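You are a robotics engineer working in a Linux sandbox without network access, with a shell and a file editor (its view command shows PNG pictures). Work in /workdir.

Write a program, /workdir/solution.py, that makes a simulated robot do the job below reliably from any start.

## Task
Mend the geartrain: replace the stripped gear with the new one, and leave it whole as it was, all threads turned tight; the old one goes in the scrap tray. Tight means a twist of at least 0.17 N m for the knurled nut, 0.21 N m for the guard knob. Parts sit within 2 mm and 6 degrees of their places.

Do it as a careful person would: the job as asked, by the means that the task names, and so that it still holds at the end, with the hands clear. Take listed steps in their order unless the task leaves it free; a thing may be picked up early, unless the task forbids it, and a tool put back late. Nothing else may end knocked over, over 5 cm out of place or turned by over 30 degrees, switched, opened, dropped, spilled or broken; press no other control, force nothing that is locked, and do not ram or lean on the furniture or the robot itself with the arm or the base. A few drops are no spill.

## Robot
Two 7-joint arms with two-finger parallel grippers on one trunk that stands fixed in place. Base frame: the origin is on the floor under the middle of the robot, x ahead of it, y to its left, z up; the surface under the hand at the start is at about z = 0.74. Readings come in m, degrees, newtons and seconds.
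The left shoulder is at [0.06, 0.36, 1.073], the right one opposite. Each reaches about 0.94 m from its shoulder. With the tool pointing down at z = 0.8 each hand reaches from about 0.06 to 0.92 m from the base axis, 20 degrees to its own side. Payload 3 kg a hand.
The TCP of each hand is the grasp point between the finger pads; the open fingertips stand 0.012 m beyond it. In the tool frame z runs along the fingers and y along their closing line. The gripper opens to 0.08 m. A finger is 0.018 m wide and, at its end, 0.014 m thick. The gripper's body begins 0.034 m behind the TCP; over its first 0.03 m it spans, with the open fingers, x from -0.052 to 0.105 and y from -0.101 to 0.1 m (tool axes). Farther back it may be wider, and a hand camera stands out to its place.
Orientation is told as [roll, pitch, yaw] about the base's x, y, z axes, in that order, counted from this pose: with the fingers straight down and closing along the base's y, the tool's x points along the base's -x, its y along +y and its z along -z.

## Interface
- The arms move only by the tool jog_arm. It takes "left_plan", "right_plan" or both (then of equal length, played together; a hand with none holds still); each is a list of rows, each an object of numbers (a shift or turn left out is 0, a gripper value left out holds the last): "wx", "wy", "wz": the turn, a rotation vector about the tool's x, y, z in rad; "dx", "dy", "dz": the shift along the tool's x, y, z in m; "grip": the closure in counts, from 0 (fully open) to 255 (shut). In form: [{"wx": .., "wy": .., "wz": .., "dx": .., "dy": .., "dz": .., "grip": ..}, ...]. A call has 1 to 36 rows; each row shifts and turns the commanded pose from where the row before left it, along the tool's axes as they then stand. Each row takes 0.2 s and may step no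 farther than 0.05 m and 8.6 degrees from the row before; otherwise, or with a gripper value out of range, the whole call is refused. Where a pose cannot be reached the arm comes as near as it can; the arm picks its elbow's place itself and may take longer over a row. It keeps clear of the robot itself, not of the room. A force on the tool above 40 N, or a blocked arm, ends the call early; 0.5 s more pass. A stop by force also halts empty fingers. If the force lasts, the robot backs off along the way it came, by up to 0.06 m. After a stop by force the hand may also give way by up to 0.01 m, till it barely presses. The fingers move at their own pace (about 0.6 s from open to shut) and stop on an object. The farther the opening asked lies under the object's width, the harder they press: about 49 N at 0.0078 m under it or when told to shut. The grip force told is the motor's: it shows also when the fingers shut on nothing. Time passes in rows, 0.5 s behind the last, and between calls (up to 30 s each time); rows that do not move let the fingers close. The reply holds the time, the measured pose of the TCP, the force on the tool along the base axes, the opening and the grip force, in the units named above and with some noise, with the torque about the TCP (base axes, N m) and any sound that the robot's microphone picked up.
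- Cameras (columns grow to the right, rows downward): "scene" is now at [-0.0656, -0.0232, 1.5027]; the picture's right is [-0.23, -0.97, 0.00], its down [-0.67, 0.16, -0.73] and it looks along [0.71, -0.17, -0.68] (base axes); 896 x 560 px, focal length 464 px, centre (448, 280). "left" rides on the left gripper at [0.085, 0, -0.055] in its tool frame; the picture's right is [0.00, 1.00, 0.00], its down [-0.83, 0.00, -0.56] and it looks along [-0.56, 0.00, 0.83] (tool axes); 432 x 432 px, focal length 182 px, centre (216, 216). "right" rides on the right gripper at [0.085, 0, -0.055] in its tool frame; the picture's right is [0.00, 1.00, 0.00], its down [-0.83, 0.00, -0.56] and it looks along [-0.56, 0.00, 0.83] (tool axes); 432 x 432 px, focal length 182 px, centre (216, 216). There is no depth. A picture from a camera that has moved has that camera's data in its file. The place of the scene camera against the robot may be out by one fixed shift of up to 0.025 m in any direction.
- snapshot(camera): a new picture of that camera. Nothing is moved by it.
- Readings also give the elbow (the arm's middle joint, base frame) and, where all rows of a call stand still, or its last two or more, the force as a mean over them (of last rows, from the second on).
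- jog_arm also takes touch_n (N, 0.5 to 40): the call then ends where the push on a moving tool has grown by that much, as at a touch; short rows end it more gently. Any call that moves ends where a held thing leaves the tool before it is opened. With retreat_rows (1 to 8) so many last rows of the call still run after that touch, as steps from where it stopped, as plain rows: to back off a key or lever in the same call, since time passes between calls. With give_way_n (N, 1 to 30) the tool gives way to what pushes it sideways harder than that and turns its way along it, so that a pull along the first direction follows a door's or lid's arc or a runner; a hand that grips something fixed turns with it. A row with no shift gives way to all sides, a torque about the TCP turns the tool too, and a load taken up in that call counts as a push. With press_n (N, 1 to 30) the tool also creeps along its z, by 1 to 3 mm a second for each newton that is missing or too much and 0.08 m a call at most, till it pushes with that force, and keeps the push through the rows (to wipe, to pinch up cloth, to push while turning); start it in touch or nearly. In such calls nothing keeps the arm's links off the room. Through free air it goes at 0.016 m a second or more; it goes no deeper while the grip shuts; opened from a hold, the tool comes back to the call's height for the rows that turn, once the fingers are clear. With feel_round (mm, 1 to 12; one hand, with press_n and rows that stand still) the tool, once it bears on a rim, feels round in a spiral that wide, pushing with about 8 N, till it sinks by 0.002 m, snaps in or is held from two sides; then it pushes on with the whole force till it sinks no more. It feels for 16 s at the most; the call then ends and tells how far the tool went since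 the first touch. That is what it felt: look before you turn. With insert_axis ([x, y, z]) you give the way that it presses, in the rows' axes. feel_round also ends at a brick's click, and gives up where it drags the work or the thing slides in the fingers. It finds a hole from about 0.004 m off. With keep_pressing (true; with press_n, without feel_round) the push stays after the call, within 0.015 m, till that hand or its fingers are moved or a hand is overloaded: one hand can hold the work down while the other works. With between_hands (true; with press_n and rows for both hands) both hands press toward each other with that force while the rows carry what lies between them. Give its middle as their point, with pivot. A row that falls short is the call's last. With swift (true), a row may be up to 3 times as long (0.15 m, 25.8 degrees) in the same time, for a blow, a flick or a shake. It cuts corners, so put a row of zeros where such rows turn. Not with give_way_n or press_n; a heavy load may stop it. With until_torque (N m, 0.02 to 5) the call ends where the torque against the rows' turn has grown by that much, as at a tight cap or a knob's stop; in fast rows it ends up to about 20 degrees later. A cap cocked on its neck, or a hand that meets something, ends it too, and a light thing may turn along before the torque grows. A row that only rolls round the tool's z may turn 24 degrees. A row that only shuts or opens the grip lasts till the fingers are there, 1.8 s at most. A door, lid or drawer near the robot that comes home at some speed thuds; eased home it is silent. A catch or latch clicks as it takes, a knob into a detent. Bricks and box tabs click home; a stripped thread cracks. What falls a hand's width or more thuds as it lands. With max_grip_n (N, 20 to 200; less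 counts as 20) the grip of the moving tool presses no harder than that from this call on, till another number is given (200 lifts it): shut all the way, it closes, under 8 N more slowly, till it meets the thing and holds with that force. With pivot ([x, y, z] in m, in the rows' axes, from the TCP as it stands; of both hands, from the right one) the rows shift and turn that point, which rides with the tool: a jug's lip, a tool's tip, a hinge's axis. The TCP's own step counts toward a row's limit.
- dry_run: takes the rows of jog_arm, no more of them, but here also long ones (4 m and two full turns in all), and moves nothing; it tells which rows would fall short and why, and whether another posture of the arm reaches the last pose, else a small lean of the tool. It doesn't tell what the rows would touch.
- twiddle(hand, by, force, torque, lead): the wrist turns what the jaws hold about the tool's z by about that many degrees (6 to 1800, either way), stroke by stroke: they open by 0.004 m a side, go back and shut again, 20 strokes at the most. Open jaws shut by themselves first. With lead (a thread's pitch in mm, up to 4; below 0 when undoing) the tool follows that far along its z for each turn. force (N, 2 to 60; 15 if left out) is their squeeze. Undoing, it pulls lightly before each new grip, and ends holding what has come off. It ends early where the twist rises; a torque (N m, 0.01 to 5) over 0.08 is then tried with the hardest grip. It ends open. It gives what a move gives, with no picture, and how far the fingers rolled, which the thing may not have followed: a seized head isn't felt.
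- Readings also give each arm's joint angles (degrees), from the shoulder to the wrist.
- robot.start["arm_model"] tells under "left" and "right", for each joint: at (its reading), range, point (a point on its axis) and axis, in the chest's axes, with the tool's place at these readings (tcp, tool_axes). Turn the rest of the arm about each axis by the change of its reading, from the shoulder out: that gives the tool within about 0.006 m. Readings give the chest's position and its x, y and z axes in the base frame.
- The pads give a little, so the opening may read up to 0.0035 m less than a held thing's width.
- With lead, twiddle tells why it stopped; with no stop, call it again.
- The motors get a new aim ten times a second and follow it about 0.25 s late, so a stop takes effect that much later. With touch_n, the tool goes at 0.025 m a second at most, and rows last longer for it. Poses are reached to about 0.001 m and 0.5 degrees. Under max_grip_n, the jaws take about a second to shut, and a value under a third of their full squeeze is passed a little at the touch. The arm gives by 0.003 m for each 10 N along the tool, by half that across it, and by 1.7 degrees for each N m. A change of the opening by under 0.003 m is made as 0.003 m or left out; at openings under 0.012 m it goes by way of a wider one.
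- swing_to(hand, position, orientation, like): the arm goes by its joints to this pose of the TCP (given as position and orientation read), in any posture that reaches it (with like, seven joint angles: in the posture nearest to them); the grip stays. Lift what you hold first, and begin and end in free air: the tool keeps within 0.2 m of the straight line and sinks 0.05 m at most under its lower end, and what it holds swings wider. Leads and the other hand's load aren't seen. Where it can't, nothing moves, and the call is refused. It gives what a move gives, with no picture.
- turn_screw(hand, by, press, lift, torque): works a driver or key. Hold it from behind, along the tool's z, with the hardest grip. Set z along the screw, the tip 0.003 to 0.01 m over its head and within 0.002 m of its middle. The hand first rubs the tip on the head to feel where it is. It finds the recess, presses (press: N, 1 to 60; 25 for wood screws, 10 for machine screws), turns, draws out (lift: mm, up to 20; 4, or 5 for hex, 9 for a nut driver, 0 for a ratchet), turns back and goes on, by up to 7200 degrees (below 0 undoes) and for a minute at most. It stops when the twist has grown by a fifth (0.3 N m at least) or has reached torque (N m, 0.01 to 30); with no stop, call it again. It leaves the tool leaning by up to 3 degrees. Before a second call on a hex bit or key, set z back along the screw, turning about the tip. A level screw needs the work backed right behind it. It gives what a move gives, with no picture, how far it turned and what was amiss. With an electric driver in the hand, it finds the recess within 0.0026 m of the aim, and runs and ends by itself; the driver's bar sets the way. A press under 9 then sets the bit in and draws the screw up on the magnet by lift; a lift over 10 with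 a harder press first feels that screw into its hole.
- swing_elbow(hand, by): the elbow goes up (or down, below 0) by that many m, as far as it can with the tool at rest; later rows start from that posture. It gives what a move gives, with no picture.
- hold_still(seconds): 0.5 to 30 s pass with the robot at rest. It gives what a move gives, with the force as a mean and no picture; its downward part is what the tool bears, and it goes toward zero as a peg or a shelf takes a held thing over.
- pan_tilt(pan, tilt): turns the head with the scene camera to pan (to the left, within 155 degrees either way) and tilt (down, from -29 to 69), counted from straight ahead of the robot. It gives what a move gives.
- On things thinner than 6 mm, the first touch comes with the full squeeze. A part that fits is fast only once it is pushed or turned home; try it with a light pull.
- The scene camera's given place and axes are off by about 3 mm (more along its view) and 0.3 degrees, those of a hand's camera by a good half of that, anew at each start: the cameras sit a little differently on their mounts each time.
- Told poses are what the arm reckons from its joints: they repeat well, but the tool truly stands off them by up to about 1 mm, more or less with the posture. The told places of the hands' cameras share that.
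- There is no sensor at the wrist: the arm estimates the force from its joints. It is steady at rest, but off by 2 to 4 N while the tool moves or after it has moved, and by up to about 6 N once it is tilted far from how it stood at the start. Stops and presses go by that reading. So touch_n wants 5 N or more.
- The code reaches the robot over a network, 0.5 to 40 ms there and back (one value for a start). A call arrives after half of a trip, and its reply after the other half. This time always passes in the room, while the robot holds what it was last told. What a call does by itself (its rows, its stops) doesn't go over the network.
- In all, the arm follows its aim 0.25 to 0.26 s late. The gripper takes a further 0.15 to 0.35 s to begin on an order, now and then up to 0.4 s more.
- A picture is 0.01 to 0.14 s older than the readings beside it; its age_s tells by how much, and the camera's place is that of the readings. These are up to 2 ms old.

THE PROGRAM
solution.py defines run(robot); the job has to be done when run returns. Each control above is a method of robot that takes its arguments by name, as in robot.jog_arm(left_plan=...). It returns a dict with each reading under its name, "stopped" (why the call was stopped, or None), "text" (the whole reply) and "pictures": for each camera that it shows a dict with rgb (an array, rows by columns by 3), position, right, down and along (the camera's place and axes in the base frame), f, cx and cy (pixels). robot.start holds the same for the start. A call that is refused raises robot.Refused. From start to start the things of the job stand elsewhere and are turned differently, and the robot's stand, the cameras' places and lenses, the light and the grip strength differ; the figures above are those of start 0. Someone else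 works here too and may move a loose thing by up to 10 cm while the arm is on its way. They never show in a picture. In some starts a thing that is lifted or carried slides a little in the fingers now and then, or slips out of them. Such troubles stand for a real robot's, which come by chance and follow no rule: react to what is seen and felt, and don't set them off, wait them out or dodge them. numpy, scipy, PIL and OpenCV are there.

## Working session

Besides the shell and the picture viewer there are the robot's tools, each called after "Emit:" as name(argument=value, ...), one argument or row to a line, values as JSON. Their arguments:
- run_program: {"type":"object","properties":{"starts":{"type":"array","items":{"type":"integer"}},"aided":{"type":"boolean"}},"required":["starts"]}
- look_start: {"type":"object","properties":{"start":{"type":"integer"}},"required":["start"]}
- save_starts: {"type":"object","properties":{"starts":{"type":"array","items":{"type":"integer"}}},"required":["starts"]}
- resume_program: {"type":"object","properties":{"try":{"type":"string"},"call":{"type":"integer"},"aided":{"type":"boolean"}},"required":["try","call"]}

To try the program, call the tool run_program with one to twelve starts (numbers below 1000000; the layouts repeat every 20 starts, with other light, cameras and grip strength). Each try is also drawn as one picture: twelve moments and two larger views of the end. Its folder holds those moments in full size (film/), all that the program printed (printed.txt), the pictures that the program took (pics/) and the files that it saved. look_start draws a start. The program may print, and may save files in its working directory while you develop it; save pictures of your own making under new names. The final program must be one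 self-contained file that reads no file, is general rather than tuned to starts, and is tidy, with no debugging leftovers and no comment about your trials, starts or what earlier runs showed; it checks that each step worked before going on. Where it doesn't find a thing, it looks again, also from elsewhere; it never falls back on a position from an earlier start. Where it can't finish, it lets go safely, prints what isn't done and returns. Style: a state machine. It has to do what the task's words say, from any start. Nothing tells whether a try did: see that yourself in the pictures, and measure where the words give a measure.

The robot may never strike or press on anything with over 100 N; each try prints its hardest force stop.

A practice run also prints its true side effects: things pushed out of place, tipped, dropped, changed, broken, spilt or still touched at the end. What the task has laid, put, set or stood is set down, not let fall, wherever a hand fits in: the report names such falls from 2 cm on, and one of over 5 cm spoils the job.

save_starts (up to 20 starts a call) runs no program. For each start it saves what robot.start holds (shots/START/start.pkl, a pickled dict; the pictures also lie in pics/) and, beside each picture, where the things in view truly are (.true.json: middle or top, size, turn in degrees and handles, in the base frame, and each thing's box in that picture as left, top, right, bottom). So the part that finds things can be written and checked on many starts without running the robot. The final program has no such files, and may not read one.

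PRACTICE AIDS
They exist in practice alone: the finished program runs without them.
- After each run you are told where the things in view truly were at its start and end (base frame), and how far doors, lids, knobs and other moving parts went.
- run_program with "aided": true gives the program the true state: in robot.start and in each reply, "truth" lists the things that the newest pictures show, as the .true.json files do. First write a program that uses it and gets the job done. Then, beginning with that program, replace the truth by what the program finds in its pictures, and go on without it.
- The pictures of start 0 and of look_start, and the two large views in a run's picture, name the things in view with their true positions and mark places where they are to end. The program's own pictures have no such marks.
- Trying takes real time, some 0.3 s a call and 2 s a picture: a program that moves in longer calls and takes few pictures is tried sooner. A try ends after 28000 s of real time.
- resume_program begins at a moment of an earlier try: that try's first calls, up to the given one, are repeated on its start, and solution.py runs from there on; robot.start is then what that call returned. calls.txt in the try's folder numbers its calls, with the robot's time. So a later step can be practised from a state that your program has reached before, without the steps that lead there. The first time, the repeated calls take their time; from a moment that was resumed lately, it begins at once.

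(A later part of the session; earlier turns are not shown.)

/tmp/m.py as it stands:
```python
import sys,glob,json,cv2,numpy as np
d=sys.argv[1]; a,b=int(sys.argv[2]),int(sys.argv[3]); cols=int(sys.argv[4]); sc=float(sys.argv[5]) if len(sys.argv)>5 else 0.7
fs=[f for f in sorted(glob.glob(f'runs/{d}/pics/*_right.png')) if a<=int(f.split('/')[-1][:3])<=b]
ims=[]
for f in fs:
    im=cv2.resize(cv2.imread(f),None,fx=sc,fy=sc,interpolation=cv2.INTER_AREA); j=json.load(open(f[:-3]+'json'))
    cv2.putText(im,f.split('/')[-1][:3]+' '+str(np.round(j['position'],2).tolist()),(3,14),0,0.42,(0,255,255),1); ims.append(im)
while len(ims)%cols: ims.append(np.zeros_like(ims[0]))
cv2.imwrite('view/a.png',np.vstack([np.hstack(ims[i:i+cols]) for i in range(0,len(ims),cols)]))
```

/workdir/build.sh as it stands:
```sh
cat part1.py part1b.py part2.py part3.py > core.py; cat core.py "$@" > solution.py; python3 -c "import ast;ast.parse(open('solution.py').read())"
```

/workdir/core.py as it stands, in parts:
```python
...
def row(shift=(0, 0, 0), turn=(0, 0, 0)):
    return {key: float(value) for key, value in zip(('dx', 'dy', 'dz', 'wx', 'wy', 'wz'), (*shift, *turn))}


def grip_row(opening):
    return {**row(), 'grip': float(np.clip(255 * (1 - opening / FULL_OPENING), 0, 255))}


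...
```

Emit:
run_program(
  starts=[424,425,426,427,428,429,430,431,432,433,434,435],
)

```text
start 424: the program ran to its end; ended at 927 s after 548 calls; force stops 0; side effects: none; picture: runs/042_start424/film.png
truly, at the start (base frame, m): small gear middle [0.715, -0.126, 0.771], turned -90.0 degrees; thrust collar middle [0.715, -0.126, 0.786], turned -90.0 degrees; new gear middle [0.767, -0.401, 0.751], turned 152.0 degrees; thrust collar middle [0.715, -0.172, 0.786], turned -90.0 degrees; large gear middle [0.715, -0.226, 0.771], turned -90.0 degrees; gear guard middle [0.715, -0.18, 0.828], turned -90.0 degrees; knurled nut middle [0.715, -0.126, 0.797], turned -90.0 degrees; knurled nut middle [0.715, -0.172, 0.797], turned -90.0 degrees; knurled nut middle [0.715, -0.226, 0.797], turned -90.0 degrees; guard knob middle [0.715, -0.084, 0.829], turned -90.0 degrees; guard knob middle [0.715, -0.276, 0.829], turned -90.0 degrees; stripped gear middle [0.715, -0.172, 0.771], turned -90.0 degrees; scrap tray top [0.72, 0.08, 0.744], turned -90.0 degrees; scrap tray middle [0.72, 0.08, 0.754], turned -90.0 degrees
truly, at the end (base frame, m): small gear middle [0.715, -0.126, 0.771], turned -90.0 degrees; thrust collar middle [0.715, -0.126, 0.786], turned -90.0 degrees; new gear middle [0.715, -0.172, 0.771], turned -160.0 degrees; thrust collar middle [0.715, -0.172, 0.786], turned -91.0 degrees; large gear middle [0.715, -0.226, 0.771], turned -90.0 degrees; thrust collar middle [0.715, -0.226, 0.786], turned -90.0 degrees; gear guard middle [0.716, -0.18, 0.828], turned -90.0 degrees; knurled nut middle [0.715, -0.126, 0.797], turned -90.0 degrees; knurled nut middle [0.715, -0.172, 0.797], turned -58.0 degrees; knurled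 nut middle [0.715, -0.226, 0.797], turned -90.0 degrees; guard knob middle [0.715, -0.084, 0.829], turned -79.0 degrees; guard knob middle [0.715, -0.276, 0.829], turned -83.0 degrees; stripped gear middle [0.72, 0.079, 0.755], turned -135.0 degrees; scrap tray top [0.72, 0.08, 0.744], turned -90.0 degrees; scrap tray middle [0.72, 0.08, 0.754], turned -90.0 degrees; fuse cover middle [0.67, 0.545, 0.776], turned -90.0 degrees
Pick the right knob: it is not where it was.
The geartrain is mended and the stripped gear is in the scrap tray.

start 425: the program ran to its end; ended at 890 s after 521 calls; force stops 0; side effects: none; picture: runs/042_start425/film.png
truly, at the start (base frame, m): small gear middle [0.715, -0.126, 0.771], turned -90.0 degrees; new gear middle [0.735, -0.359, 0.751], turned -161.0 degrees; large gear middle [0.715, -0.226, 0.771], turned -90.0 degrees; gear guard middle [0.715, -0.18, 0.828], turned -90.0 degrees; knurled nut middle [0.715, -0.126, 0.797], turned -90.0 degrees; knurled nut middle [0.715, -0.172, 0.797], turned -90.0 degrees; knurled nut middle [0.715, -0.226, 0.797], turned -90.0 degrees; guard knob middle [0.715, -0.084, 0.829], turned -90.0 degrees; guard knob middle [0.715, -0.276, 0.829], turned -90.0 degrees; stripped gear middle [0.715, -0.172, 0.771], turned -90.0 degrees; scrap tray top [0.72, 0.08, 0.744], turned -90.0 degrees
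truly, at the end (base frame, m): small gear middle [0.715, -0.126, 0.771], turned -90.0 degrees; thrust collar middle [0.715, -0.126, 0.786], turned -90.0 degrees; new gear middle [0.715, -0.172, 0.771], turned -62.0 degrees; thrust collar middle [0.715, -0.172, 0.786], turned -89.0 degrees; large gear middle [0.715, -0.226, 0.771], turned -90.0 degrees; thrust collar middle [0.715, -0.226, 0.786], turned -90.0 degrees; gear guard middle [0.715, -0.18, 0.828], turned -90.0 degrees; knurled nut middle [0.715, -0.126, 0.797], turned -90.0 degrees; knurled nut middle [0.715, -0.172, 0.797], turned -61.0 degrees; knurled nut middle [0.715, -0.226, 0.797], turned -90.0 degrees; guard knob middle [0.715, -0.084, 0.829], turned -73.0 degrees; guard knob middle [0.715, -0.276, 0.829], turned -74.0 degrees; stripped gear middle [0.719, 0.08, 0.755], turned -135.0 degrees; scrap tray top [0.72, 0.08, 0.744], turned -90.0 degrees; scrap tray middle [0.72, 0.08, 0.754], turned -90.0 degrees; fuse cover middle [0.67, 0.545, 0.776], turned -90.0 degrees
The geartrain is mended and the stripped gear is in the scrap tray.

start 426: the program ran to its end; ended at 565 s after 316 calls; force stops 0; side effects: none; picture: runs/042_start426/film.png
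truly, at the start (base frame, m): small gear middle [0.665, -0.126, 0.771], turned -90.0 degrees; thrust collar middle [0.665, -0.126, 0.786], turned -90.0 degrees; new gear middle [0.569, -0.229, 0.751], turned 17.0 degrees; thrust collar middle [0.665, -0.172, 0.786], turned -90.0 degrees; large gear middle [0.665, -0.226, 0.771], turned -90.0 degrees; thrust collar middle [0.665, -0.226, 0.786], turned -90.0 degrees; gear guard middle [0.665, -0.18, 0.828], turned -90.0 degrees; knurled nut middle [0.665, -0.126, 0.797], turned -90.0 degrees; knurled nut middle [0.665, -0.172, 0.797], turned -90.0 degrees; knurled nut middle [0.665, -0.226, 0.797], turned -90.0 degrees; guard knob middle [0.665, -0.084, 0.829], turned -90.0 degrees; guard knob middle [0.665, -0.276, 0.829], turned -90.0 degrees; stripped gear middle [0.665, -0.172, 0.771], turned -90.0 degrees; scrap tray top [0.67, 0.08, 0.744], turned -90.0 degrees; scrap tray middle [0.67, 0.08, 0.754], turned -90.0 degrees
truly, at the end (base frame, m): small gear middle [0.665, -0.126, 0.771], turned -90.0 degrees; thrust collar middle [0.665, -0.126, 0.786], turned -90.0 degrees; new gear middle [0.547, -0.148, 0.751], turned 12.0 degrees; thrust collar middle [0.665, -0.172, 0.786], turned -90.0 degrees; large gear middle [0.665, -0.226, 0.771], turned -90.0 degrees; thrust collar middle [0.665, -0.226, 0.786], turned -90.0 degrees; gear guard middle [0.52, -0.481, 0.754], turned -90.0 degrees; knurled nut middle [0.665, -0.126, 0.797], turned -90.0 degrees; knurled nut middle [0.5, -0.08, 0.746], turned -36.0 degrees; knurled nut middle [0.665, -0.226, 0.797], turned -90.0 degrees; guard knob middle [0.499, -0.021, 0.749], turned 157.0 degrees; guard knob middle [0.5, -0.34, 0.749], turned 174.0 degrees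; stripped gear middle [0.665, -0.172, 0.771], turned -90.0 degrees; scrap tray top [0.67, 0.08, 0.744], turned -90.0 degrees; scrap tray middle [0.67, 0.08, 0.754], turned -90.0 degrees; pump leaflet middle [0.916, -0.4, 0.873], turned 90.0 degrees
Park the guard: something lies where it was to be set down.
Unscrew the nut: it is not between the fingers.
Park the nut: something lies where it was to be set down.
Pick the collar: the fingers did not close on it.
Pick the collar: the fingers did not close on it.
Pick the collar: the fingers did not close on it.
Pick the collar: the fingers did not close on it.
Pick the collar: the fingers did not close on it.
Pick the collar: the fingers did not close on it.
Pick the collar: the fingers did not close on it.
Pick the collar: the fingers did not close on it.
Pick the collar: the fingers did not close on it.
Pick the collar: the fingers did not close on it.
Pick the collar: the fingers did not close on it.
Pick the collar: the fingers did not close on it.
Pick the collar: the fingers did not close on it.
Pick the collar: the fingers did not close on it.
Pick the collar: the fingers did not close on it.
Stopped, because the trouble does not end. Not done: park the collar, scrap the stripped gear, fit the new gear, fit the collar, fit the nut, fit the guard, fit the right knob, fit the left knob.

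start 427: the program ran to its end; ended at 1012 s after 590 calls; force stops 0; side effects: none; picture: runs/042_start427/film.png
truly, at the start (base frame, m): small gear middle [0.715, -0.076, 0.771], turned -90.0 degrees; thrust collar middle [0.715, -0.076, 0.786], turned -90.0 degrees; new gear middle [0.644, -0.327, 0.751], turned -82.0 degrees; thrust collar middle [0.715, -0.122, 0.786], turned -90.0 degrees; large gear middle [0.715, -0.176, 0.771], turned -90.0 degrees; thrust collar middle [0.715, -0.176, 0.786], turned -90.0 degrees; gear guard middle [0.715, -0.13, 0.828], turned -90.0 degrees; knurled nut middle [0.715, -0.076, 0.797], turned -90.0 degrees; knurled nut middle [0.715, -0.122, 0.797], turned -90.0 degrees; knurled nut middle [0.715, -0.176, 0.797], turned -90.0 degrees; guard knob middle [0.715, -0.034, 0.829], turned -90.0 degrees; guard knob middle [0.715, -0.226, 0.829], turned -90.0 degrees; stripped gear middle [0.715, -0.122, 0.771], turned -90.0 degrees; scrap tray top [0.72, 0.13, 0.744], turned -90.0 degrees; scrap tray middle [0.72, 0.13, 0.754], turned -90.0 degrees; gear leaflet middle [0.91, 0.124, 0.873], turned -97.0 degrees
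truly, at the end (base frame, m): small gear middle [0.715, -0.076, 0.771], turned -90.0 degrees; thrust collar middle [0.715, -0.076, 0.786], turned -90.0 degrees; new gear middle [0.715, -0.122, 0.771], turned -35.0 degrees; thrust collar middle [0.715, -0.122, 0.786], turned -91.0 degrees; large gear middle [0.715, -0.176, 0.771], turned -89.0 degrees; thrust collar middle [0.715, -0.176, 0.786], turned -90.0 degrees; gear guard middle [0.716, -0.13, 0.828], turned -90.0 degrees; knurled nut middle [0.715, -0.076, 0.797], turned -90.0 degrees; knurled nut middle [0.715, -0.122, 0.797], turned -99.0 degrees; knurled nut middle [0.715, -0.176, 0.797], turned -90.0 degrees; guard knob middle [0.715, -0.034, 0.829], turned -126.0 degrees; guard knob middle [0.715, -0.226, 0.829], turned -78.0 degrees; stripped gear middle [0.718, 0.128, 0.755], turned -137.0 degrees; scrap tray top [0.72, 0.13, 0.744], turned -90.0 degrees; scrap tray middle [0.72, 0.13, 0.754], turned -90.0 degrees; gear leaflet middle [0.91, 0.124, 0.873], turned -97.0 degrees
Fit the left knob: it slipped out of the fingers.
The geartrain is mended and the stripped gear is in the scrap tray.

start 428: the program ran to its end; ended at 887 s after 520 calls; force stops 0; side effects: none; picture: runs/042_start428/film.png
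truly, at the start (base frame, m): small gear middle [0.715, -0.076, 0.771], turned -90.0 degrees; new gear middle [0.669, -0.311, 0.751], turned -36.0 degrees; thrust collar middle [0.715, -0.122, 0.786], turned -90.0 degrees; large gear middle [0.715, -0.176, 0.771], turned -90.0 degrees; thrust collar middle [0.715, -0.176, 0.786], turned -90.0 degrees; gear guard middle [0.715, -0.13, 0.828], turned -90.0 degrees; knurled nut middle [0.715, -0.076, 0.797], turned -90.0 degrees; knurled nut middle [0.715, -0.122, 0.797], turned -90.0 degrees; knurled nut middle [0.715, -0.176, 0.797], turned -90.0 degrees; guard knob middle [0.715, -0.034, 0.829], turned -90.0 degrees; guard knob middle [0.715, -0.226, 0.829], turned -90.0 degrees; stripped gear middle [0.715, -0.122, 0.771], turned -90.0 degrees; scrap tray top [0.72, 0.13, 0.744], turned -90.0 degrees; scrap tray middle [0.72, 0.13, 0.754], turned -90.0 degrees; gear leaflet middle [0.96, 0.149, 0.873], turned -95.0 degrees
truly, at the end (base frame, m): small gear middle [0.715, -0.076, 0.771], turned -90.0 degrees; thrust collar middle [0.715, -0.076, 0.786], turned -90.0 degrees; new gear middle [0.715, -0.122, 0.771], turned 6.0 degrees; thrust collar middle [0.715, -0.122, 0.786], turned -91.0 degrees; large gear middle [0.715, -0.176, 0.771], turned -90.0 degrees; thrust collar middle [0.715, -0.176, 0.786], turned -90.0 degrees; gear guard middle [0.716, -0.13, 0.828], turned -90.0 degrees; knurled nut middle [0.715, -0.076, 0.797], turned -90.0 degrees; knurled nut middle [0.715, -0.122, 0.797], turned -60.0 degrees; knurled nut middle [0.715, -0.176, 0.797], turned -90.0 degrees; guard knob middle [0.715, -0.034, 0.829], turned -68.0 degrees; guard knob middle [0.715, -0.226, 0.829], turned -79.0 degrees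; stripped gear middle [0.717, 0.129, 0.755], turned -135.0 degrees; scrap tray top [0.72, 0.13, 0.744], turned -90.0 degrees; scrap tray middle [0.72, 0.13, 0.754], turned -90.0 degrees
The geartrain is mended and the stripped gear is in the scrap tray.

start 429: the program ran to its end; ended at 1047 s after 616 calls; force stops 0; side effects: none; picture: runs/042_start429/film.png
truly, at the start (base frame, m): small gear middle [0.715, -0.076, 0.771], turned -90.0 degrees; thrust collar middle [0.715, -0.076, 0.786], turned -90.0 degrees; new gear middle [0.794, -0.277, 0.751], turned 60.0 degrees; thrust collar middle [0.715, -0.122, 0.786], turned -90.0 degrees; large gear middle [0.715, -0.176, 0.771], turned -90.0 degrees; thrust collar middle [0.715, -0.176, 0.786], turned -90.0 degrees; gear guard middle [0.715, -0.13, 0.828], turned -90.0 degrees; knurled nut middle [0.715, -0.076, 0.797], turned -90.0 degrees; knurled nut middle [0.715, -0.122, 0.797], turned -90.0 degrees; knurled nut middle [0.715, -0.176, 0.797], turned -90.0 degrees; guard knob middle [0.715, -0.034, 0.829], turned -90.0 degrees; guard knob middle [0.715, -0.226, 0.829], turned -90.0 degrees; stripped gear middle [0.715, -0.122, 0.771], turned -90.0 degrees; scrap tray top [0.72, 0.13, 0.744], turned -90.0 degrees; scrap tray middle [0.72, 0.13, 0.754], turned -90.0 degrees; gear leaflet middle [0.942, 0.151, 0.873], turned -90.0 degrees
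truly, at the end (base frame, m): small gear middle [0.715, -0.076, 0.771], turned -90.0 degrees; thrust collar middle [0.715, -0.076, 0.786], turned -90.0 degrees; new gear middle [0.715, -0.122, 0.771], turned 103.0 degrees; thrust collar middle [0.715, -0.122, 0.786], turned -90.0 degrees; large gear middle [0.715, -0.176, 0.771], turned -89.0 degrees; thrust collar middle [0.715, -0.176, 0.786], turned -90.0 degrees; gear guard middle [0.716, -0.13, 0.828], turned -90.0 degrees; knurled nut middle [0.715, -0.076, 0.797], turned -90.0 degrees; knurled nut middle [0.715, -0.122, 0.797], turned -61.0 degrees; knurled nut middle [0.715, -0.176, 0.797], turned -90.0 degrees; guard knob middle [0.715, -0.034, 0.829], turned -69.0 degrees; guard knob middle [0.715, -0.226, 0.829], turned -73.0 degrees; stripped gear middle [0.716, 0.129, 0.755], turned -135.0 degrees; scrap tray top [0.72, 0.13, 0.744], turned -90.0 degrees; scrap tray middle [0.72, 0.13, 0.754], turned -90.0 degrees
Fit the new gear: it slipped out of the fingers.
Fit the nut: it slid in the fingers.
The geartrain is mended and the stripped gear is in the scrap tray.

start 430: the program ran to its end; ended at 914 s after 535 calls; force stops 0; side effects: none; picture: runs/042_start430/film.png
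truly, at the start (base frame, m): small gear middle [0.665, -0.026, 0.771], turned -90.0 degrees; thrust collar middle [0.665, -0.026, 0.786], turned -90.0 degrees; new gear middle [0.682, -0.419, 0.751], turned 48.0 degrees; thrust collar middle [0.665, -0.072, 0.786], turned -90.0 degrees; large gear middle [0.665, -0.126, 0.771], turned -90.0 degrees; thrust collar middle [0.665, -0.126, 0.786], turned -90.0 degrees; gear guard middle [0.665, -0.08, 0.828], turned -90.0 degrees; knurled nut middle [0.665, -0.026, 0.797], turned -90.0 degrees; knurled nut middle [0.665, -0.072, 0.797], turned -90.0 degrees; knurled nut middle [0.665, -0.126, 0.797], turned -90.0 degrees; guard knob middle [0.665, 0.016, 0.829], turned -90.0 degrees; guard knob middle [0.665, -0.176, 0.829], turned -90.0 degrees; stripped gear middle [0.665, -0.072, 0.771], turned -90.0 degrees; scrap tray top [0.632, 0.104, 0.744], turned -1.0 degrees; scrap tray middle [0.632, 0.104, 0.754], turned -1.0 degrees; gear leaflet middle [0.853, 0.242, 0.873], turned -80.0 degrees
truly, at the end (base frame, m): small gear middle [0.665, -0.026, 0.771], turned -89.0 degrees; thrust collar middle [0.665, -0.026, 0.786], turned -90.0 degrees; new gear middle [0.665, -0.072, 0.771], turned 103.0 degrees; thrust collar middle [0.665, -0.072, 0.786], turned -90.0 degrees; large gear middle [0.665, -0.126, 0.771], turned -90.0 degrees; thrust collar middle [0.665, -0.126, 0.786], turned -90.0 degrees; gear guard middle [0.665, -0.08, 0.828], turned -90.0 degrees; knurled nut middle [0.665, -0.026, 0.797], turned -90.0 degrees; knurled nut middle [0.665, -0.072, 0.797], turned -57.0 degrees; knurled nut middle [0.665, -0.126, 0.797], turned -90.0 degrees; guard knob middle [0.665, 0.016, 0.829], turned -76.0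 degrees; guard knob middle [0.665, -0.176, 0.829], turned -66.0 degrees; stripped gear middle [0.631, 0.102, 0.755], turned -71.0 degrees; scrap tray top [0.632, 0.104, 0.744], turned -1.0 degrees; scrap tray middle [0.632, 0.104, 0.754], turned -1.0 degrees
The geartrain is mended and the stripped gear is in the scrap tray.

start 431: the program ran to its end; ended at 988 s after 588 calls; force stops 0; side effects: none; picture: runs/042_start431/film.png
truly, at the start (base frame, m): small gear middle [0.665, -0.026, 0.771], turned -90.0 degrees; new gear middle [0.746, -0.276, 0.751], turned -142.0 degrees; thrust collar middle [0.665, -0.072, 0.786], turned -90.0 degrees; large gear middle [0.665, -0.126, 0.771], turned -90.0 degrees; thrust collar middle [0.665, -0.126, 0.786], turned -90.0 degrees; gear guard middle [0.665, -0.08, 0.828], turned -90.0 degrees; knurled nut middle [0.665, -0.026, 0.797], turned -90.0 degrees; knurled nut middle [0.665, -0.072, 0.797], turned -90.0 degrees; knurled nut middle [0.665, -0.126, 0.797], turned -90.0 degrees; guard knob middle [0.665, 0.016, 0.829], turned -90.0 degrees; guard knob middle [0.665, -0.176, 0.829], turned -90.0 degrees; stripped gear middle [0.665, -0.072, 0.771], turned -90.0 degrees; scrap tray top [0.696, 0.105, 0.744], turned -172.0 degrees; scrap tray middle [0.696, 0.105, 0.754], turned -172.0 degrees; gear leaflet middle [0.948, 0.161, 0.873], turned -77.0 degrees
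truly, at the end (base frame, m): small gear middle [0.665, -0.026, 0.771], turned -90.0 degrees; thrust collar middle [0.665, -0.026, 0.786], turned -90.0 degrees; new gear middle [0.665, -0.072, 0.771], turned -104.0 degrees; thrust collar middle [0.665, -0.072, 0.786], turned -89.0 degrees; large gear middle [0.665, -0.126, 0.771], turned -90.0 degrees; thrust collar middle [0.665, -0.126, 0.786], turned -90.0 degrees; gear guard middle [0.666, -0.08, 0.828], turned -90.0 degrees; knurled nut middle [0.665, -0.026, 0.797], turned -90.0 degrees; knurled nut middle [0.665, -0.072, 0.797], turned -63.0 degrees; knurled nut middle [0.665, -0.126, 0.797], turned -90.0 degrees; guard knob middle [0.665, 0.016, 0.829], turned -71.0 degrees; guard knob middle [0.665, -0.176, 0.829], turned -65.0 degrees; stripped gear middle [0.695, 0.103, 0.755], turned -46.0 degrees; scrap tray top [0.696, 0.105, 0.744], turned -172.0 degrees; scrap tray middle [0.696, 0.105, 0.754], turned -172.0 degrees
Park the right knob: it slipped out of the fingers.
Fit the nut: it slid in the fingers.
The geartrain is mended and the stripped gear is in the scrap tray.

start 432: the program ran to its end; ended at 1002 s after 585 calls; force stops 0; side effects: none; picture: runs/042_start432/film.png
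truly, at the start (base frame, m): small gear middle [0.665, -0.076, 0.771], turned -90.0 degrees; thrust collar middle [0.665, -0.076, 0.786], turned -90.0 degrees; new gear middle [0.572, -0.426, 0.751], turned -3.0 degrees; thrust collar middle [0.665, -0.122, 0.786], turned -90.0 degrees; large gear middle [0.665, -0.176, 0.771], turned -90.0 degrees; thrust collar middle [0.665, -0.176, 0.786], turned -90.0 degrees; gear guard middle [0.665, -0.13, 0.828], turned -90.0 degrees; knurled nut middle [0.665, -0.076, 0.797], turned -90.0 degrees; knurled nut middle [0.665, -0.122, 0.797], turned -90.0 degrees; knurled nut middle [0.665, -0.176, 0.797], turned -90.0 degrees; guard knob middle [0.665, -0.034, 0.829], turned -90.0 degrees; guard knob middle [0.665, -0.226, 0.829], turned -90.0 degrees; stripped gear middle [0.665, -0.122, 0.771], turned -90.0 degrees; scrap tray top [0.67, 0.13, 0.744], turned -90.0 degrees; scrap tray middle [0.67, 0.13, 0.754], turned -90.0 degrees; gear leaflet middle [0.918, 0.166, 0.873], turned -86.0 degrees
truly, at the end (base frame, m): small gear middle [0.665, -0.076, 0.771], turned -90.0 degrees; thrust collar middle [0.665, -0.076, 0.786], turned -90.0 degrees; new gear middle [0.665, -0.122, 0.771], turned 48.0 degrees; thrust collar middle [0.665, -0.122, 0.786], turned -90.0 degrees; large gear middle [0.665, -0.176, 0.771], turned -90.0 degrees; thrust collar middle [0.665, -0.176, 0.786], turned -90.0 degrees; gear guard middle [0.666, -0.13, 0.828], turned -90.0 degrees; knurled nut middle [0.665, -0.076, 0.797], turned -90.0 degrees; knurled nut middle [0.665, -0.122, 0.797], turned -66.0 degrees; knurled nut middle [0.665, -0.176, 0.797], turned -90.0 degrees; guard knob middle [0.665, -0.034, 0.829], turned -75.0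 degrees; guard knob middle [0.665, -0.226, 0.829], turned -77.0 degrees; stripped gear middle [0.668, 0.129, 0.755], turned -137.0 degrees; scrap tray top [0.67, 0.13, 0.744], turned -90.0 degrees; scrap tray middle [0.67, 0.13, 0.754], turned -90.0 degrees; fuse cover middle [0.62, 0.595, 0.776], turned -90.0 degrees
Fit the guard: it slipped out of the fingers.
The geartrain is mended and the stripped gear is in the scrap tray.

start 433: the program ran to its end; ended at 954 s after 562 calls; force stops 0; side effects: none; picture: runs/042_start433/film.png
truly, at the start (base frame, m): small gear middle [0.715, 0.024, 0.771], turned -90.0 degrees; thrust collar middle [0.715, 0.024, 0.786], turned -90.0 degrees; new gear middle [0.752, -0.217, 0.751], turned 116.0 degrees; thrust collar middle [0.715, -0.022, 0.786], turned -90.0 degrees; large gear middle [0.715, -0.076, 0.771], turned -90.0 degrees; thrust collar middle [0.715, -0.076, 0.786], turned -90.0 degrees; gear guard middle [0.715, -0.03, 0.828], turned -90.0 degrees; knurled nut middle [0.715, 0.024, 0.797], turned -90.0 degrees; knurled nut middle [0.715, -0.022, 0.797], turned -90.0 degrees; knurled nut middle [0.715, -0.076, 0.797], turned -90.0 degrees; guard knob middle [0.715, 0.066, 0.829], turned -90.0 degrees; guard knob middle [0.715, -0.126, 0.829], turned -90.0 degrees; stripped gear middle [0.715, -0.022, 0.771], turned -90.0 degrees; scrap tray top [0.71, 0.163, 0.744], turned 24.0 degrees; scrap tray middle [0.71, 0.163, 0.754], turned 24.0 degrees
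truly, at the end (base frame, m): small gear middle [0.715, 0.024, 0.771], turned -90.0 degrees; thrust collar middle [0.715, 0.024, 0.786], turned -90.0 degrees; new gear middle [0.715, -0.022, 0.771], turned -160.0 degrees; thrust collar middle [0.715, -0.023, 0.786], turned -86.0 degrees; large gear middle [0.715, -0.076, 0.771], turned -90.0 degrees; thrust collar middle [0.715, -0.076, 0.786], turned -90.0 degrees; gear guard middle [0.715, -0.03, 0.828], turned -90.0 degrees; knurled nut middle [0.715, 0.024, 0.797], turned -90.0 degrees; knurled nut middle [0.715, -0.022, 0.797], turned -62.0 degrees; knurled nut middle [0.715, -0.076, 0.797], turned -90.0 degrees; guard knob middle [0.715, 0.066, 0.829], turned -75.0 degrees; guard knob middle [0.715, -0.126, 0.829], turned -69.0 degrees; stripped gear middle [0.709, 0.159, 0.755], turned -71.0 degrees; scrap tray top [0.71, 0.163, 0.744], turned 24.0 degrees; scrap tray middle [0.71, 0.163, 0.754], turned 24.0 degrees
Fit the collar: it slipped out of the fingers.
The geartrain is mended and the stripped gear is in the scrap tray.

start 434: the program ran to its end; ended at 901 s after 527 calls; force stops 0; side effects: none; picture: runs/042_start434/film.png
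truly, at the start (base frame, m): small gear middle [0.665, -0.176, 0.771], turned -90.0 degrees; new gear middle [0.584, -0.361, 0.751], turned -77.0 degrees; thrust collar middle [0.665, -0.222, 0.786], turned -90.0 degrees; large gear middle [0.665, -0.276, 0.771], turned -90.0 degrees; thrust collar middle [0.665, -0.276, 0.786], turned -90.0 degrees; gear guard middle [0.665, -0.23, 0.828], turned -90.0 degrees; knurled nut middle [0.665, -0.176, 0.797], turned -90.0 degrees; knurled nut middle [0.665, -0.222, 0.797], turned -90.0 degrees; knurled nut middle [0.665, -0.276, 0.797], turned -90.0 degrees; guard knob middle [0.665, -0.134, 0.829], turned -90.0 degrees; guard knob middle [0.665, -0.326, 0.829], turned -90.0 degrees; stripped gear middle [0.665, -0.222, 0.771], turned -90.0 degrees; scrap tray top [0.67, 0.03, 0.744], turned -90.0 degrees; scrap tray middle [0.67, 0.03, 0.754], turned -90.0 degrees; gear leaflet middle [0.893, 0.016, 0.873], turned -90.0 degrees
truly, at the end (base frame, m): small gear middle [0.665, -0.176, 0.771], turned -90.0 degrees; thrust collar middle [0.665, -0.176, 0.786], turned -90.0 degrees; new gear middle [0.665, -0.222, 0.771], turned -21.0 degrees; thrust collar middle [0.665, -0.222, 0.786], turned -91.0 degrees; large gear middle [0.665, -0.276, 0.771], turned -90.0 degrees; thrust collar middle [0.665, -0.276, 0.786], turned -90.0 degrees; gear guard middle [0.666, -0.23, 0.828], turned -90.0 degrees; knurled nut middle [0.665, -0.176, 0.797], turned -90.0 degrees; knurled nut middle [0.665, -0.222, 0.797], turned -64.0 degrees; knurled nut middle [0.665, -0.276, 0.797], turned -90.0 degrees; guard knob middle [0.665, -0.134, 0.829], turned -81.0 degrees; guard knob middle [0.665, -0.326, 0.829], turned -81.0 degrees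; stripped gear middle [0.669, 0.03, 0.755], turned -135.0 degrees; scrap tray top [0.67, 0.03, 0.744], turned -90.0 degrees; scrap tray middle [0.67, 0.03, 0.754], turned -90.0 degrees; fuse cover middle [0.62, 0.495, 0.776], turned -90.0 degrees
The geartrain is mended and the stripped gear is in the scrap tray.

start 435: the program ran to its end; ended at 973 s after 562 calls; force stops 0; side effects: none; picture: runs/042_start435/film.png
truly, at the start (base frame, m): small gear middle [0.715, -0.076, 0.771], turned -90.0 degrees; thrust collar middle [0.715, -0.076, 0.786], turned -90.0 degrees; new gear middle [0.638, -0.291, 0.751], turned 141.0 degrees; thrust collar middle [0.715, -0.122, 0.786], turned -90.0 degrees; large gear middle [0.715, -0.176, 0.771], turned -90.0 degrees; thrust collar middle [0.715, -0.176, 0.786], turned -90.0 degrees; gear guard middle [0.715, -0.13, 0.828], turned -90.0 degrees; knurled nut middle [0.715, -0.076, 0.797], turned -90.0 degrees; knurled nut middle [0.715, -0.122, 0.797], turned -90.0 degrees; knurled nut middle [0.715, -0.176, 0.797], turned -90.0 degrees; guard knob middle [0.715, -0.034, 0.829], turned -90.0 degrees; guard knob middle [0.715, -0.226, 0.829], turned -90.0 degrees; stripped gear middle [0.715, -0.122, 0.771], turned -90.0 degrees; scrap tray top [0.731, 0.063, 0.744], turned -160.0 degrees; scrap tray middle [0.731, 0.063, 0.754], turned -160.0 degrees
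truly, at the end (base frame, m): small gear middle [0.715, -0.076, 0.771], turned -90.0 degrees; thrust collar middle [0.715, -0.076, 0.786], turned -90.0 degrees; new gear middle [0.715, -0.122, 0.771], turned -173.0 degrees; thrust collar middle [0.715, -0.122, 0.786], turned -91.0 degrees; large gear middle [0.715, -0.176, 0.771], turned -90.0 degrees; thrust collar middle [0.715, -0.176, 0.786], turned -90.0 degrees; gear guard middle [0.716, -0.13, 0.828], turned -90.0 degrees; knurled nut middle [0.715, -0.076, 0.797], turned -90.0 degrees; knurled nut middle [0.715, -0.122, 0.797], turned -67.0 degrees; knurled nut middle [0.715, -0.176, 0.797], turned -90.0 degrees; guard knob middle [0.715, -0.034, 0.829], turned -71.0 degrees; guard knob middle [0.715, -0.226, 0.829], turned -72.0 degrees; stripped gear middle [0.73, 0.062, 0.755], turned -35.0 degrees; scrap tray top [0.731, 0.063, 0.744], turned -160.0 degrees; scrap tray middle [0.731, 0.063, 0.754], turned -160.0 degrees
Pick the right knob: it is not where it was.
The geartrain is mended and the stripped gear is in the scrap tray.
```

```bash
cd /workdir && ls runs/042_start426/pics | grep png | tr '\n' ' '; python3 /tmp/m.py 042_start426 170 330 5 0.75; sed -n '160,316p' runs/042_start426/calls.txt | awk '{printf "%s:%s ",$1,substr($4,1,4)}'
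```

```text
000_left.png 000_right.png 000_scene.png 002_scene.png 005_right.png 009_right.png 012_right.png 016_right.png 030_right.png 034_right.png 038_right.png 041_right.png 045_right.png 049_right.png 053_right.png 056_right.png 106_right.png 116_right.png 161_right.png 170_right.png 177_right.png 191_right.png 194_right.png 197_right.png 201_right.png 204_right.png 252_right.png 265_right.png 160:hold 161:snap 162:jog_ 163:hold 164:snap 165:jog_ 166:hold 167:snap 168:jog_ 169:hold 170:snap 171:jog_ 172:jog_ 173:jog_ 174:jog_ 175:jog_ 176:jog_ 177:jog_ 178:jog_ 179:jog_ 180:jog_ 181:jog_ 182:jog_ 183:jog_ 184:jog_ 185:jog_ 186:jog_ 187:jog_ 188:jog_ 189:jog_ 190:jog_ 191:jog_ 192:jog_ 193:jog_ 194:jog_ 195:jog_ 196:jog_ 197:jog_ 198:jog_ 199:jog_ 200:jog_ 201:jog_ 202:jog_ 203:jog_ 204:jog_ 205:jog_ 206:jog_ 207:jog_ 208:jog_ 209:jog_ 210:jog_ 211:jog_ 212:jog_ 213:hold 214:snap 215:jog_ 216:jog_ 217:jog_ 218:jog_ 219:jog_ 220:jog_ 221:jog_ 222:jog_ 223:jog_ 224:jog_ 225:hold 226:snap 227:jog_ 228:jog_ 229:jog_ 230:jog_ 231:jog_ 232:jog_ 233:jog_ 234:jog_ 235:jog_ 236:jog_ 237:jog_ 238:jog_ 239:jog_ 240:jog_ 241:jog_ 242:jog_ 243:jog_ 244:jog_ 245:jog_ 246:jog_ 247:jog_ 248:jog_ 249:jog_ 250:jog_ 251:jog_ 252:jog_ 253:jog_ 254:jog_ 255:jog_ 256:jog_ 257:jog_ 258:jog_ 259:jog_ 260:jog_ 261:jog_ 262:jog_ 263:jog_ 264:jog_ 265:jog_ 266:jog_ 267:jog_ 268:jog_ 269:jog_ 270:jog_ 271:jog_ 272:jog_ 273:jog_ 274:jog_ 275:jog_ 276:jog_ 277:jog_ 278:jog_ 279:jog_ 280:jog_ 281:jog_ 282:jog_ 283:jog_ 284:jog_ 285:jog_ 286:jog_ 287:jog_ 288:jog_ 289:jog_ 290:jog_ 291:jog_ 292:jog_ 293:jog_ 294:jog_ 295:jog_ 296:jog_ 297:jog_ 298:jog_ 299:jog_ 300:jog_ 301:jog_ 302:jog_ 303:jog_ 304:jog_ 305:jog_ 306:jog_ 307:jog_ 308:jog_ 309:jog_ 310:jog_ 311:jog_ 312:jog_ 313:jog_ 314:jog_ 315:jog_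 316:jog_ 
```

View /workdir/view/a.png

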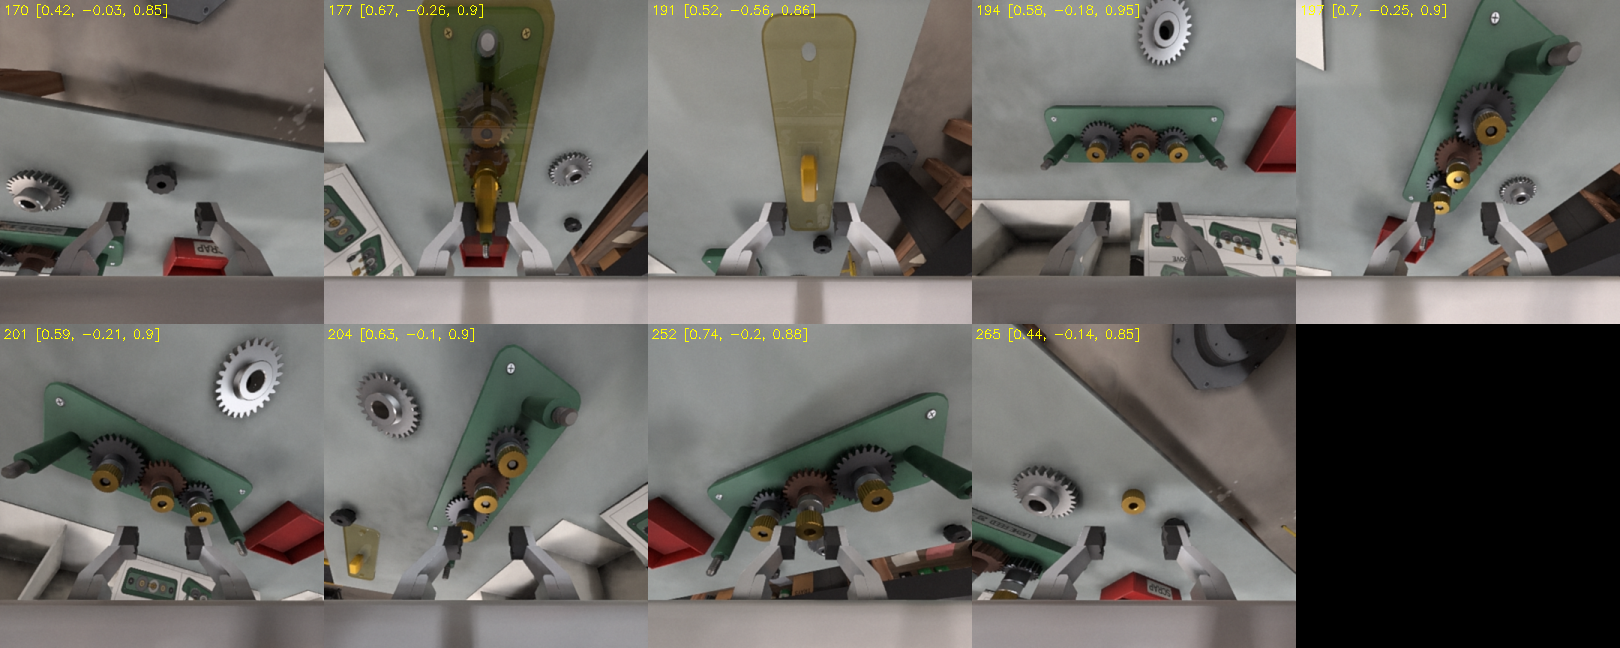

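```bash
cd /workdir && cat > peek.py <<'E'


def run(robot):
    def show(tag, r): print(tag, r['right_position'], r['right_orientation'], 'F', r['right_wrist_force'], 'w', r['right_gripper_width'], 'g', r['right_grip_force'], r['stopped'], r['right_joint angles'])
    show('start', robot.start)
    robot.snapshot(camera='right')
    show('shut', robot.jog_arm(right_plan=[grip_row(0)]))
    robot.snapshot(camera='right')
    show('still', robot.hold_still(seconds=1))
    show('open', robot.jog_arm(right_plan=[grip_row(0.035)]))
    show('up', robot.jog_arm(right_plan=[row((0, 0, -0.02))]))
    robot.snapshot(camera='right')
E
sh build.sh peek.py
```

```text
(no output)
```

Emit:
resume_program(
  try="042_start426",
  call=229,
)

```text
start 426: the program ran to its end; ended at 437 s after 7 calls; force stops 0; side effects: none; picture: runs/043_start426/film.png
truly, at the start (base frame, m): small gear middle [0.665, -0.126, 0.771], turned -90.0 degrees; thrust collar middle [0.665, -0.126, 0.786], turned -90.0 degrees; new gear middle [0.569, -0.229, 0.751], turned 17.0 degrees; thrust collar middle [0.665, -0.172, 0.786], turned -90.0 degrees; large gear middle [0.665, -0.226, 0.771], turned -90.0 degrees; thrust collar middle [0.665, -0.226, 0.786], turned -90.0 degrees; gear guard middle [0.665, -0.18, 0.828], turned -90.0 degrees; knurled nut middle [0.665, -0.126, 0.797], turned -90.0 degrees; knurled nut middle [0.665, -0.172, 0.797], turned -90.0 degrees; knurled nut middle [0.665, -0.226, 0.797], turned -90.0 degrees; guard knob middle [0.665, -0.084, 0.829], turned -90.0 degrees; guard knob middle [0.665, -0.276, 0.829], turned -90.0 degrees; stripped gear middle [0.665, -0.172, 0.771], turned -90.0 degrees; scrap tray top [0.67, 0.08, 0.744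], turned -90.0 degrees; scrap tray middle [0.67, 0.08, 0.754], turned -90.0 degrees
truly, at the end (base frame, m): small gear middle [0.665, -0.126, 0.771], turned -90.0 degrees; thrust collar middle [0.665, -0.126, 0.786], turned -90.0 degrees; new gear middle [0.547, -0.148, 0.751], turned 12.0 degrees; thrust collar middle [0.665, -0.172, 0.786], turned -90.0 degrees; large gear middle [0.665, -0.226, 0.771], turned -90.0 degrees; thrust collar middle [0.665, -0.226, 0.786], turned -90.0 degrees; gear guard middle [0.52, -0.481, 0.754], turned -90.0 degrees; knurled nut middle [0.665, -0.126, 0.797], turned -90.0 degrees; knurled nut middle [0.5, -0.08, 0.746], turned -36.0 degrees; knurled nut middle [0.665, -0.226, 0.797], turned -90.0 degrees; guard knob middle [0.499, -0.021, 0.749], turned 157.0 degrees; guard knob middle [0.5, -0.34, 0.749], turned 174.0 degrees; stripped gear middle [0.665, -0.172, 0.771], turned -90.0 degrees; scrap tray top [0.67, 0.08, 0.744], turned -90.0 degrees; scrap tray middle [0.67, 0.08, 0.754], turned -90.0 degrees; pump leaflet middle [0.916, -0.4, 0.873], turned 90.0 degrees
start [0.6652, -0.1711, 0.8063] [0.1, 0.0, 55.0] F [-0.7, 0.5, 0.1] w 0.0353 g 0.1 None [-0.3, 38.5, 18.3, 107.1, -18.6, 37.4, -25.8]
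shut [0.6652, -0.1712, 0.8063] [0.1, 0.0, 55.0] F [-0.8, 0.6, 0.4] w 0.0076 g 42.8 None [-0.3, 38.5, 18.3, 107.1, -18.7, 37.3, -25.8]
still [0.6652, -0.1712, 0.8063] [0.1, 0.0, 55.0] F [-1.0, 0.5, 0.4] w 0.0076 g 43.1 None [-0.3, 38.5, 18.3, 107.1, -18.7, 37.3, -25.8]
open [0.6652, -0.1713, 0.8063] [0.1, 0.0, 55.0] F [-0.8, 0.6, 0.3] w 0.0356 g 0.1 None [-0.3, 38.5, 18.3, 107.1, -18.7, 37.4, -25.8]
up [0.6648, -0.1715, 0.8251] [0.1, 0.0, 55.0] F [-0.1, 1.4, -2.5] w 0.0356 g 0.1 None [-0.9, 36.3, 19.1, 107.7, -17.8, 39.0, -26.4]
```

```bash
cd /workdir && python3 /tmp/m.py 042_start426 5 34 3 0.9; cat > peek.py <<'E'


def run(robot):
    r = robot.start
    print(r['right_position'], r['right_orientation'], 'F', r['right_wrist_force'], 'w', r['right_gripper_width'], r['stopped'])
    robot.snapshot(camera='right')
E
sh build.sh peek.py; sed -n '14,27p' runs/042_start426/calls.txt | tr '\n' ';'
```

```text
14 19.2 s snapshot;15 24.4 s jog_arm;16 25.7 s jog_arm;17 28.0 s jog_arm;18 28.7 s jog_arm;19 31.8 s jog_arm;20 32.5 s jog_arm;21 33.4 s jog_arm;22 34.8 s jog_arm;23 37.9 s jog_arm;24 38.9 s hold_still;25 38.9 s snapshot;26 44.2 s jog_arm;27 45.2 s hold_still;
```

View /workdir/view/a.png

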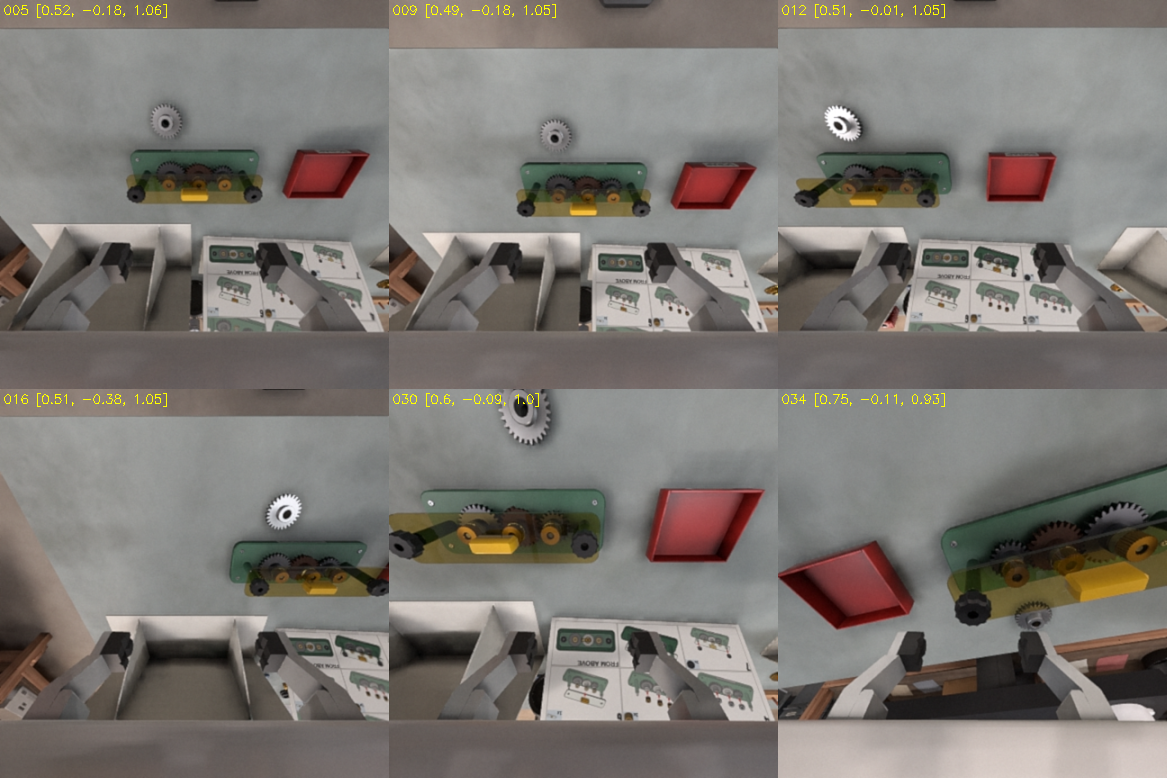

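Emit:
resume_program(
  try="042_start426",
  call=19,
)

```text
start 426: the program ran to its end; ended at 32 s after 1 calls; force stops 0; side effects: gear idler is still touched; picture: runs/044_start426/film.png
truly, at the start (base frame, m): small gear middle [0.665, -0.126, 0.771], turned -90.0 degrees; thrust collar middle [0.665, -0.126, 0.786], turned -90.0 degrees; new gear middle [0.569, -0.229, 0.751], turned 17.0 degrees; thrust collar middle [0.665, -0.172, 0.786], turned -90.0 degrees; large gear middle [0.665, -0.226, 0.771], turned -90.0 degrees; thrust collar middle [0.665, -0.226, 0.786], turned -90.0 degrees; gear guard middle [0.665, -0.18, 0.828], turned -90.0 degrees; knurled nut middle [0.665, -0.126, 0.797], turned -90.0 degrees; knurled nut middle [0.665, -0.172, 0.797], turned -90.0 degrees; knurled nut middle [0.665, -0.226, 0.797], turned -90.0 degrees; guard knob middle [0.665, -0.084, 0.829], turned -90.0 degrees; guard knob middle [0.665, -0.276, 0.829], turned -90.0 degrees; stripped gear middle [0.665, -0.172, 0.771], turned -90.0 degrees; scrap tray top [0.67, 0.08, 0.744], turned -90.0 degrees; scrap tray middle [0.67, 0.08, 0.754], turned -90.0 degrees
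truly, at the end (base frame, m): small gear middle [0.665, -0.126, 0.771], turned -90.0 degrees; new gear middle [0.547, -0.148, 0.751], turned 12.0 degrees; large gear middle [0.665, -0.226, 0.771], turned -90.0 degrees; thrust collar middle [0.665, -0.226, 0.786], turned -90.0 degrees; gear guard middle [0.665, -0.18, 0.828], turned -90.0 degrees; knurled nut middle [0.665, -0.126, 0.797], turned -90.0 degrees; knurled nut middle [0.665, -0.172, 0.797], turned -90.0 degrees; knurled nut middle [0.665, -0.226, 0.797], turned -90.0 degrees; guard knob middle [0.665, -0.084, 0.829], turned -90.0 degrees; guard knob middle [0.665, -0.276, 0.829], turned -90.0 degrees; stripped gear middle [0.665, -0.172, 0.771], turned -90.0 degrees; scrap tray top [0.67, 0.08, 0.744], turned -90.0 degrees; scrap tray middle [0.67, 0.08, 0.754], turned -90.0 degrees; fuse cover middle [0.62, 0.545, 0.776], turned -90.0 degrees
[0.5388, -0.1, 0.7619] [-0.2, -0.3, 10.2] F [-0.6, 1.6, 0.0] w 0.0202 stopped in row 13 (right hand): the force on the tool changed by as much as was asked; the commanded pose now lies on the row's line, as far along as the tool got
```

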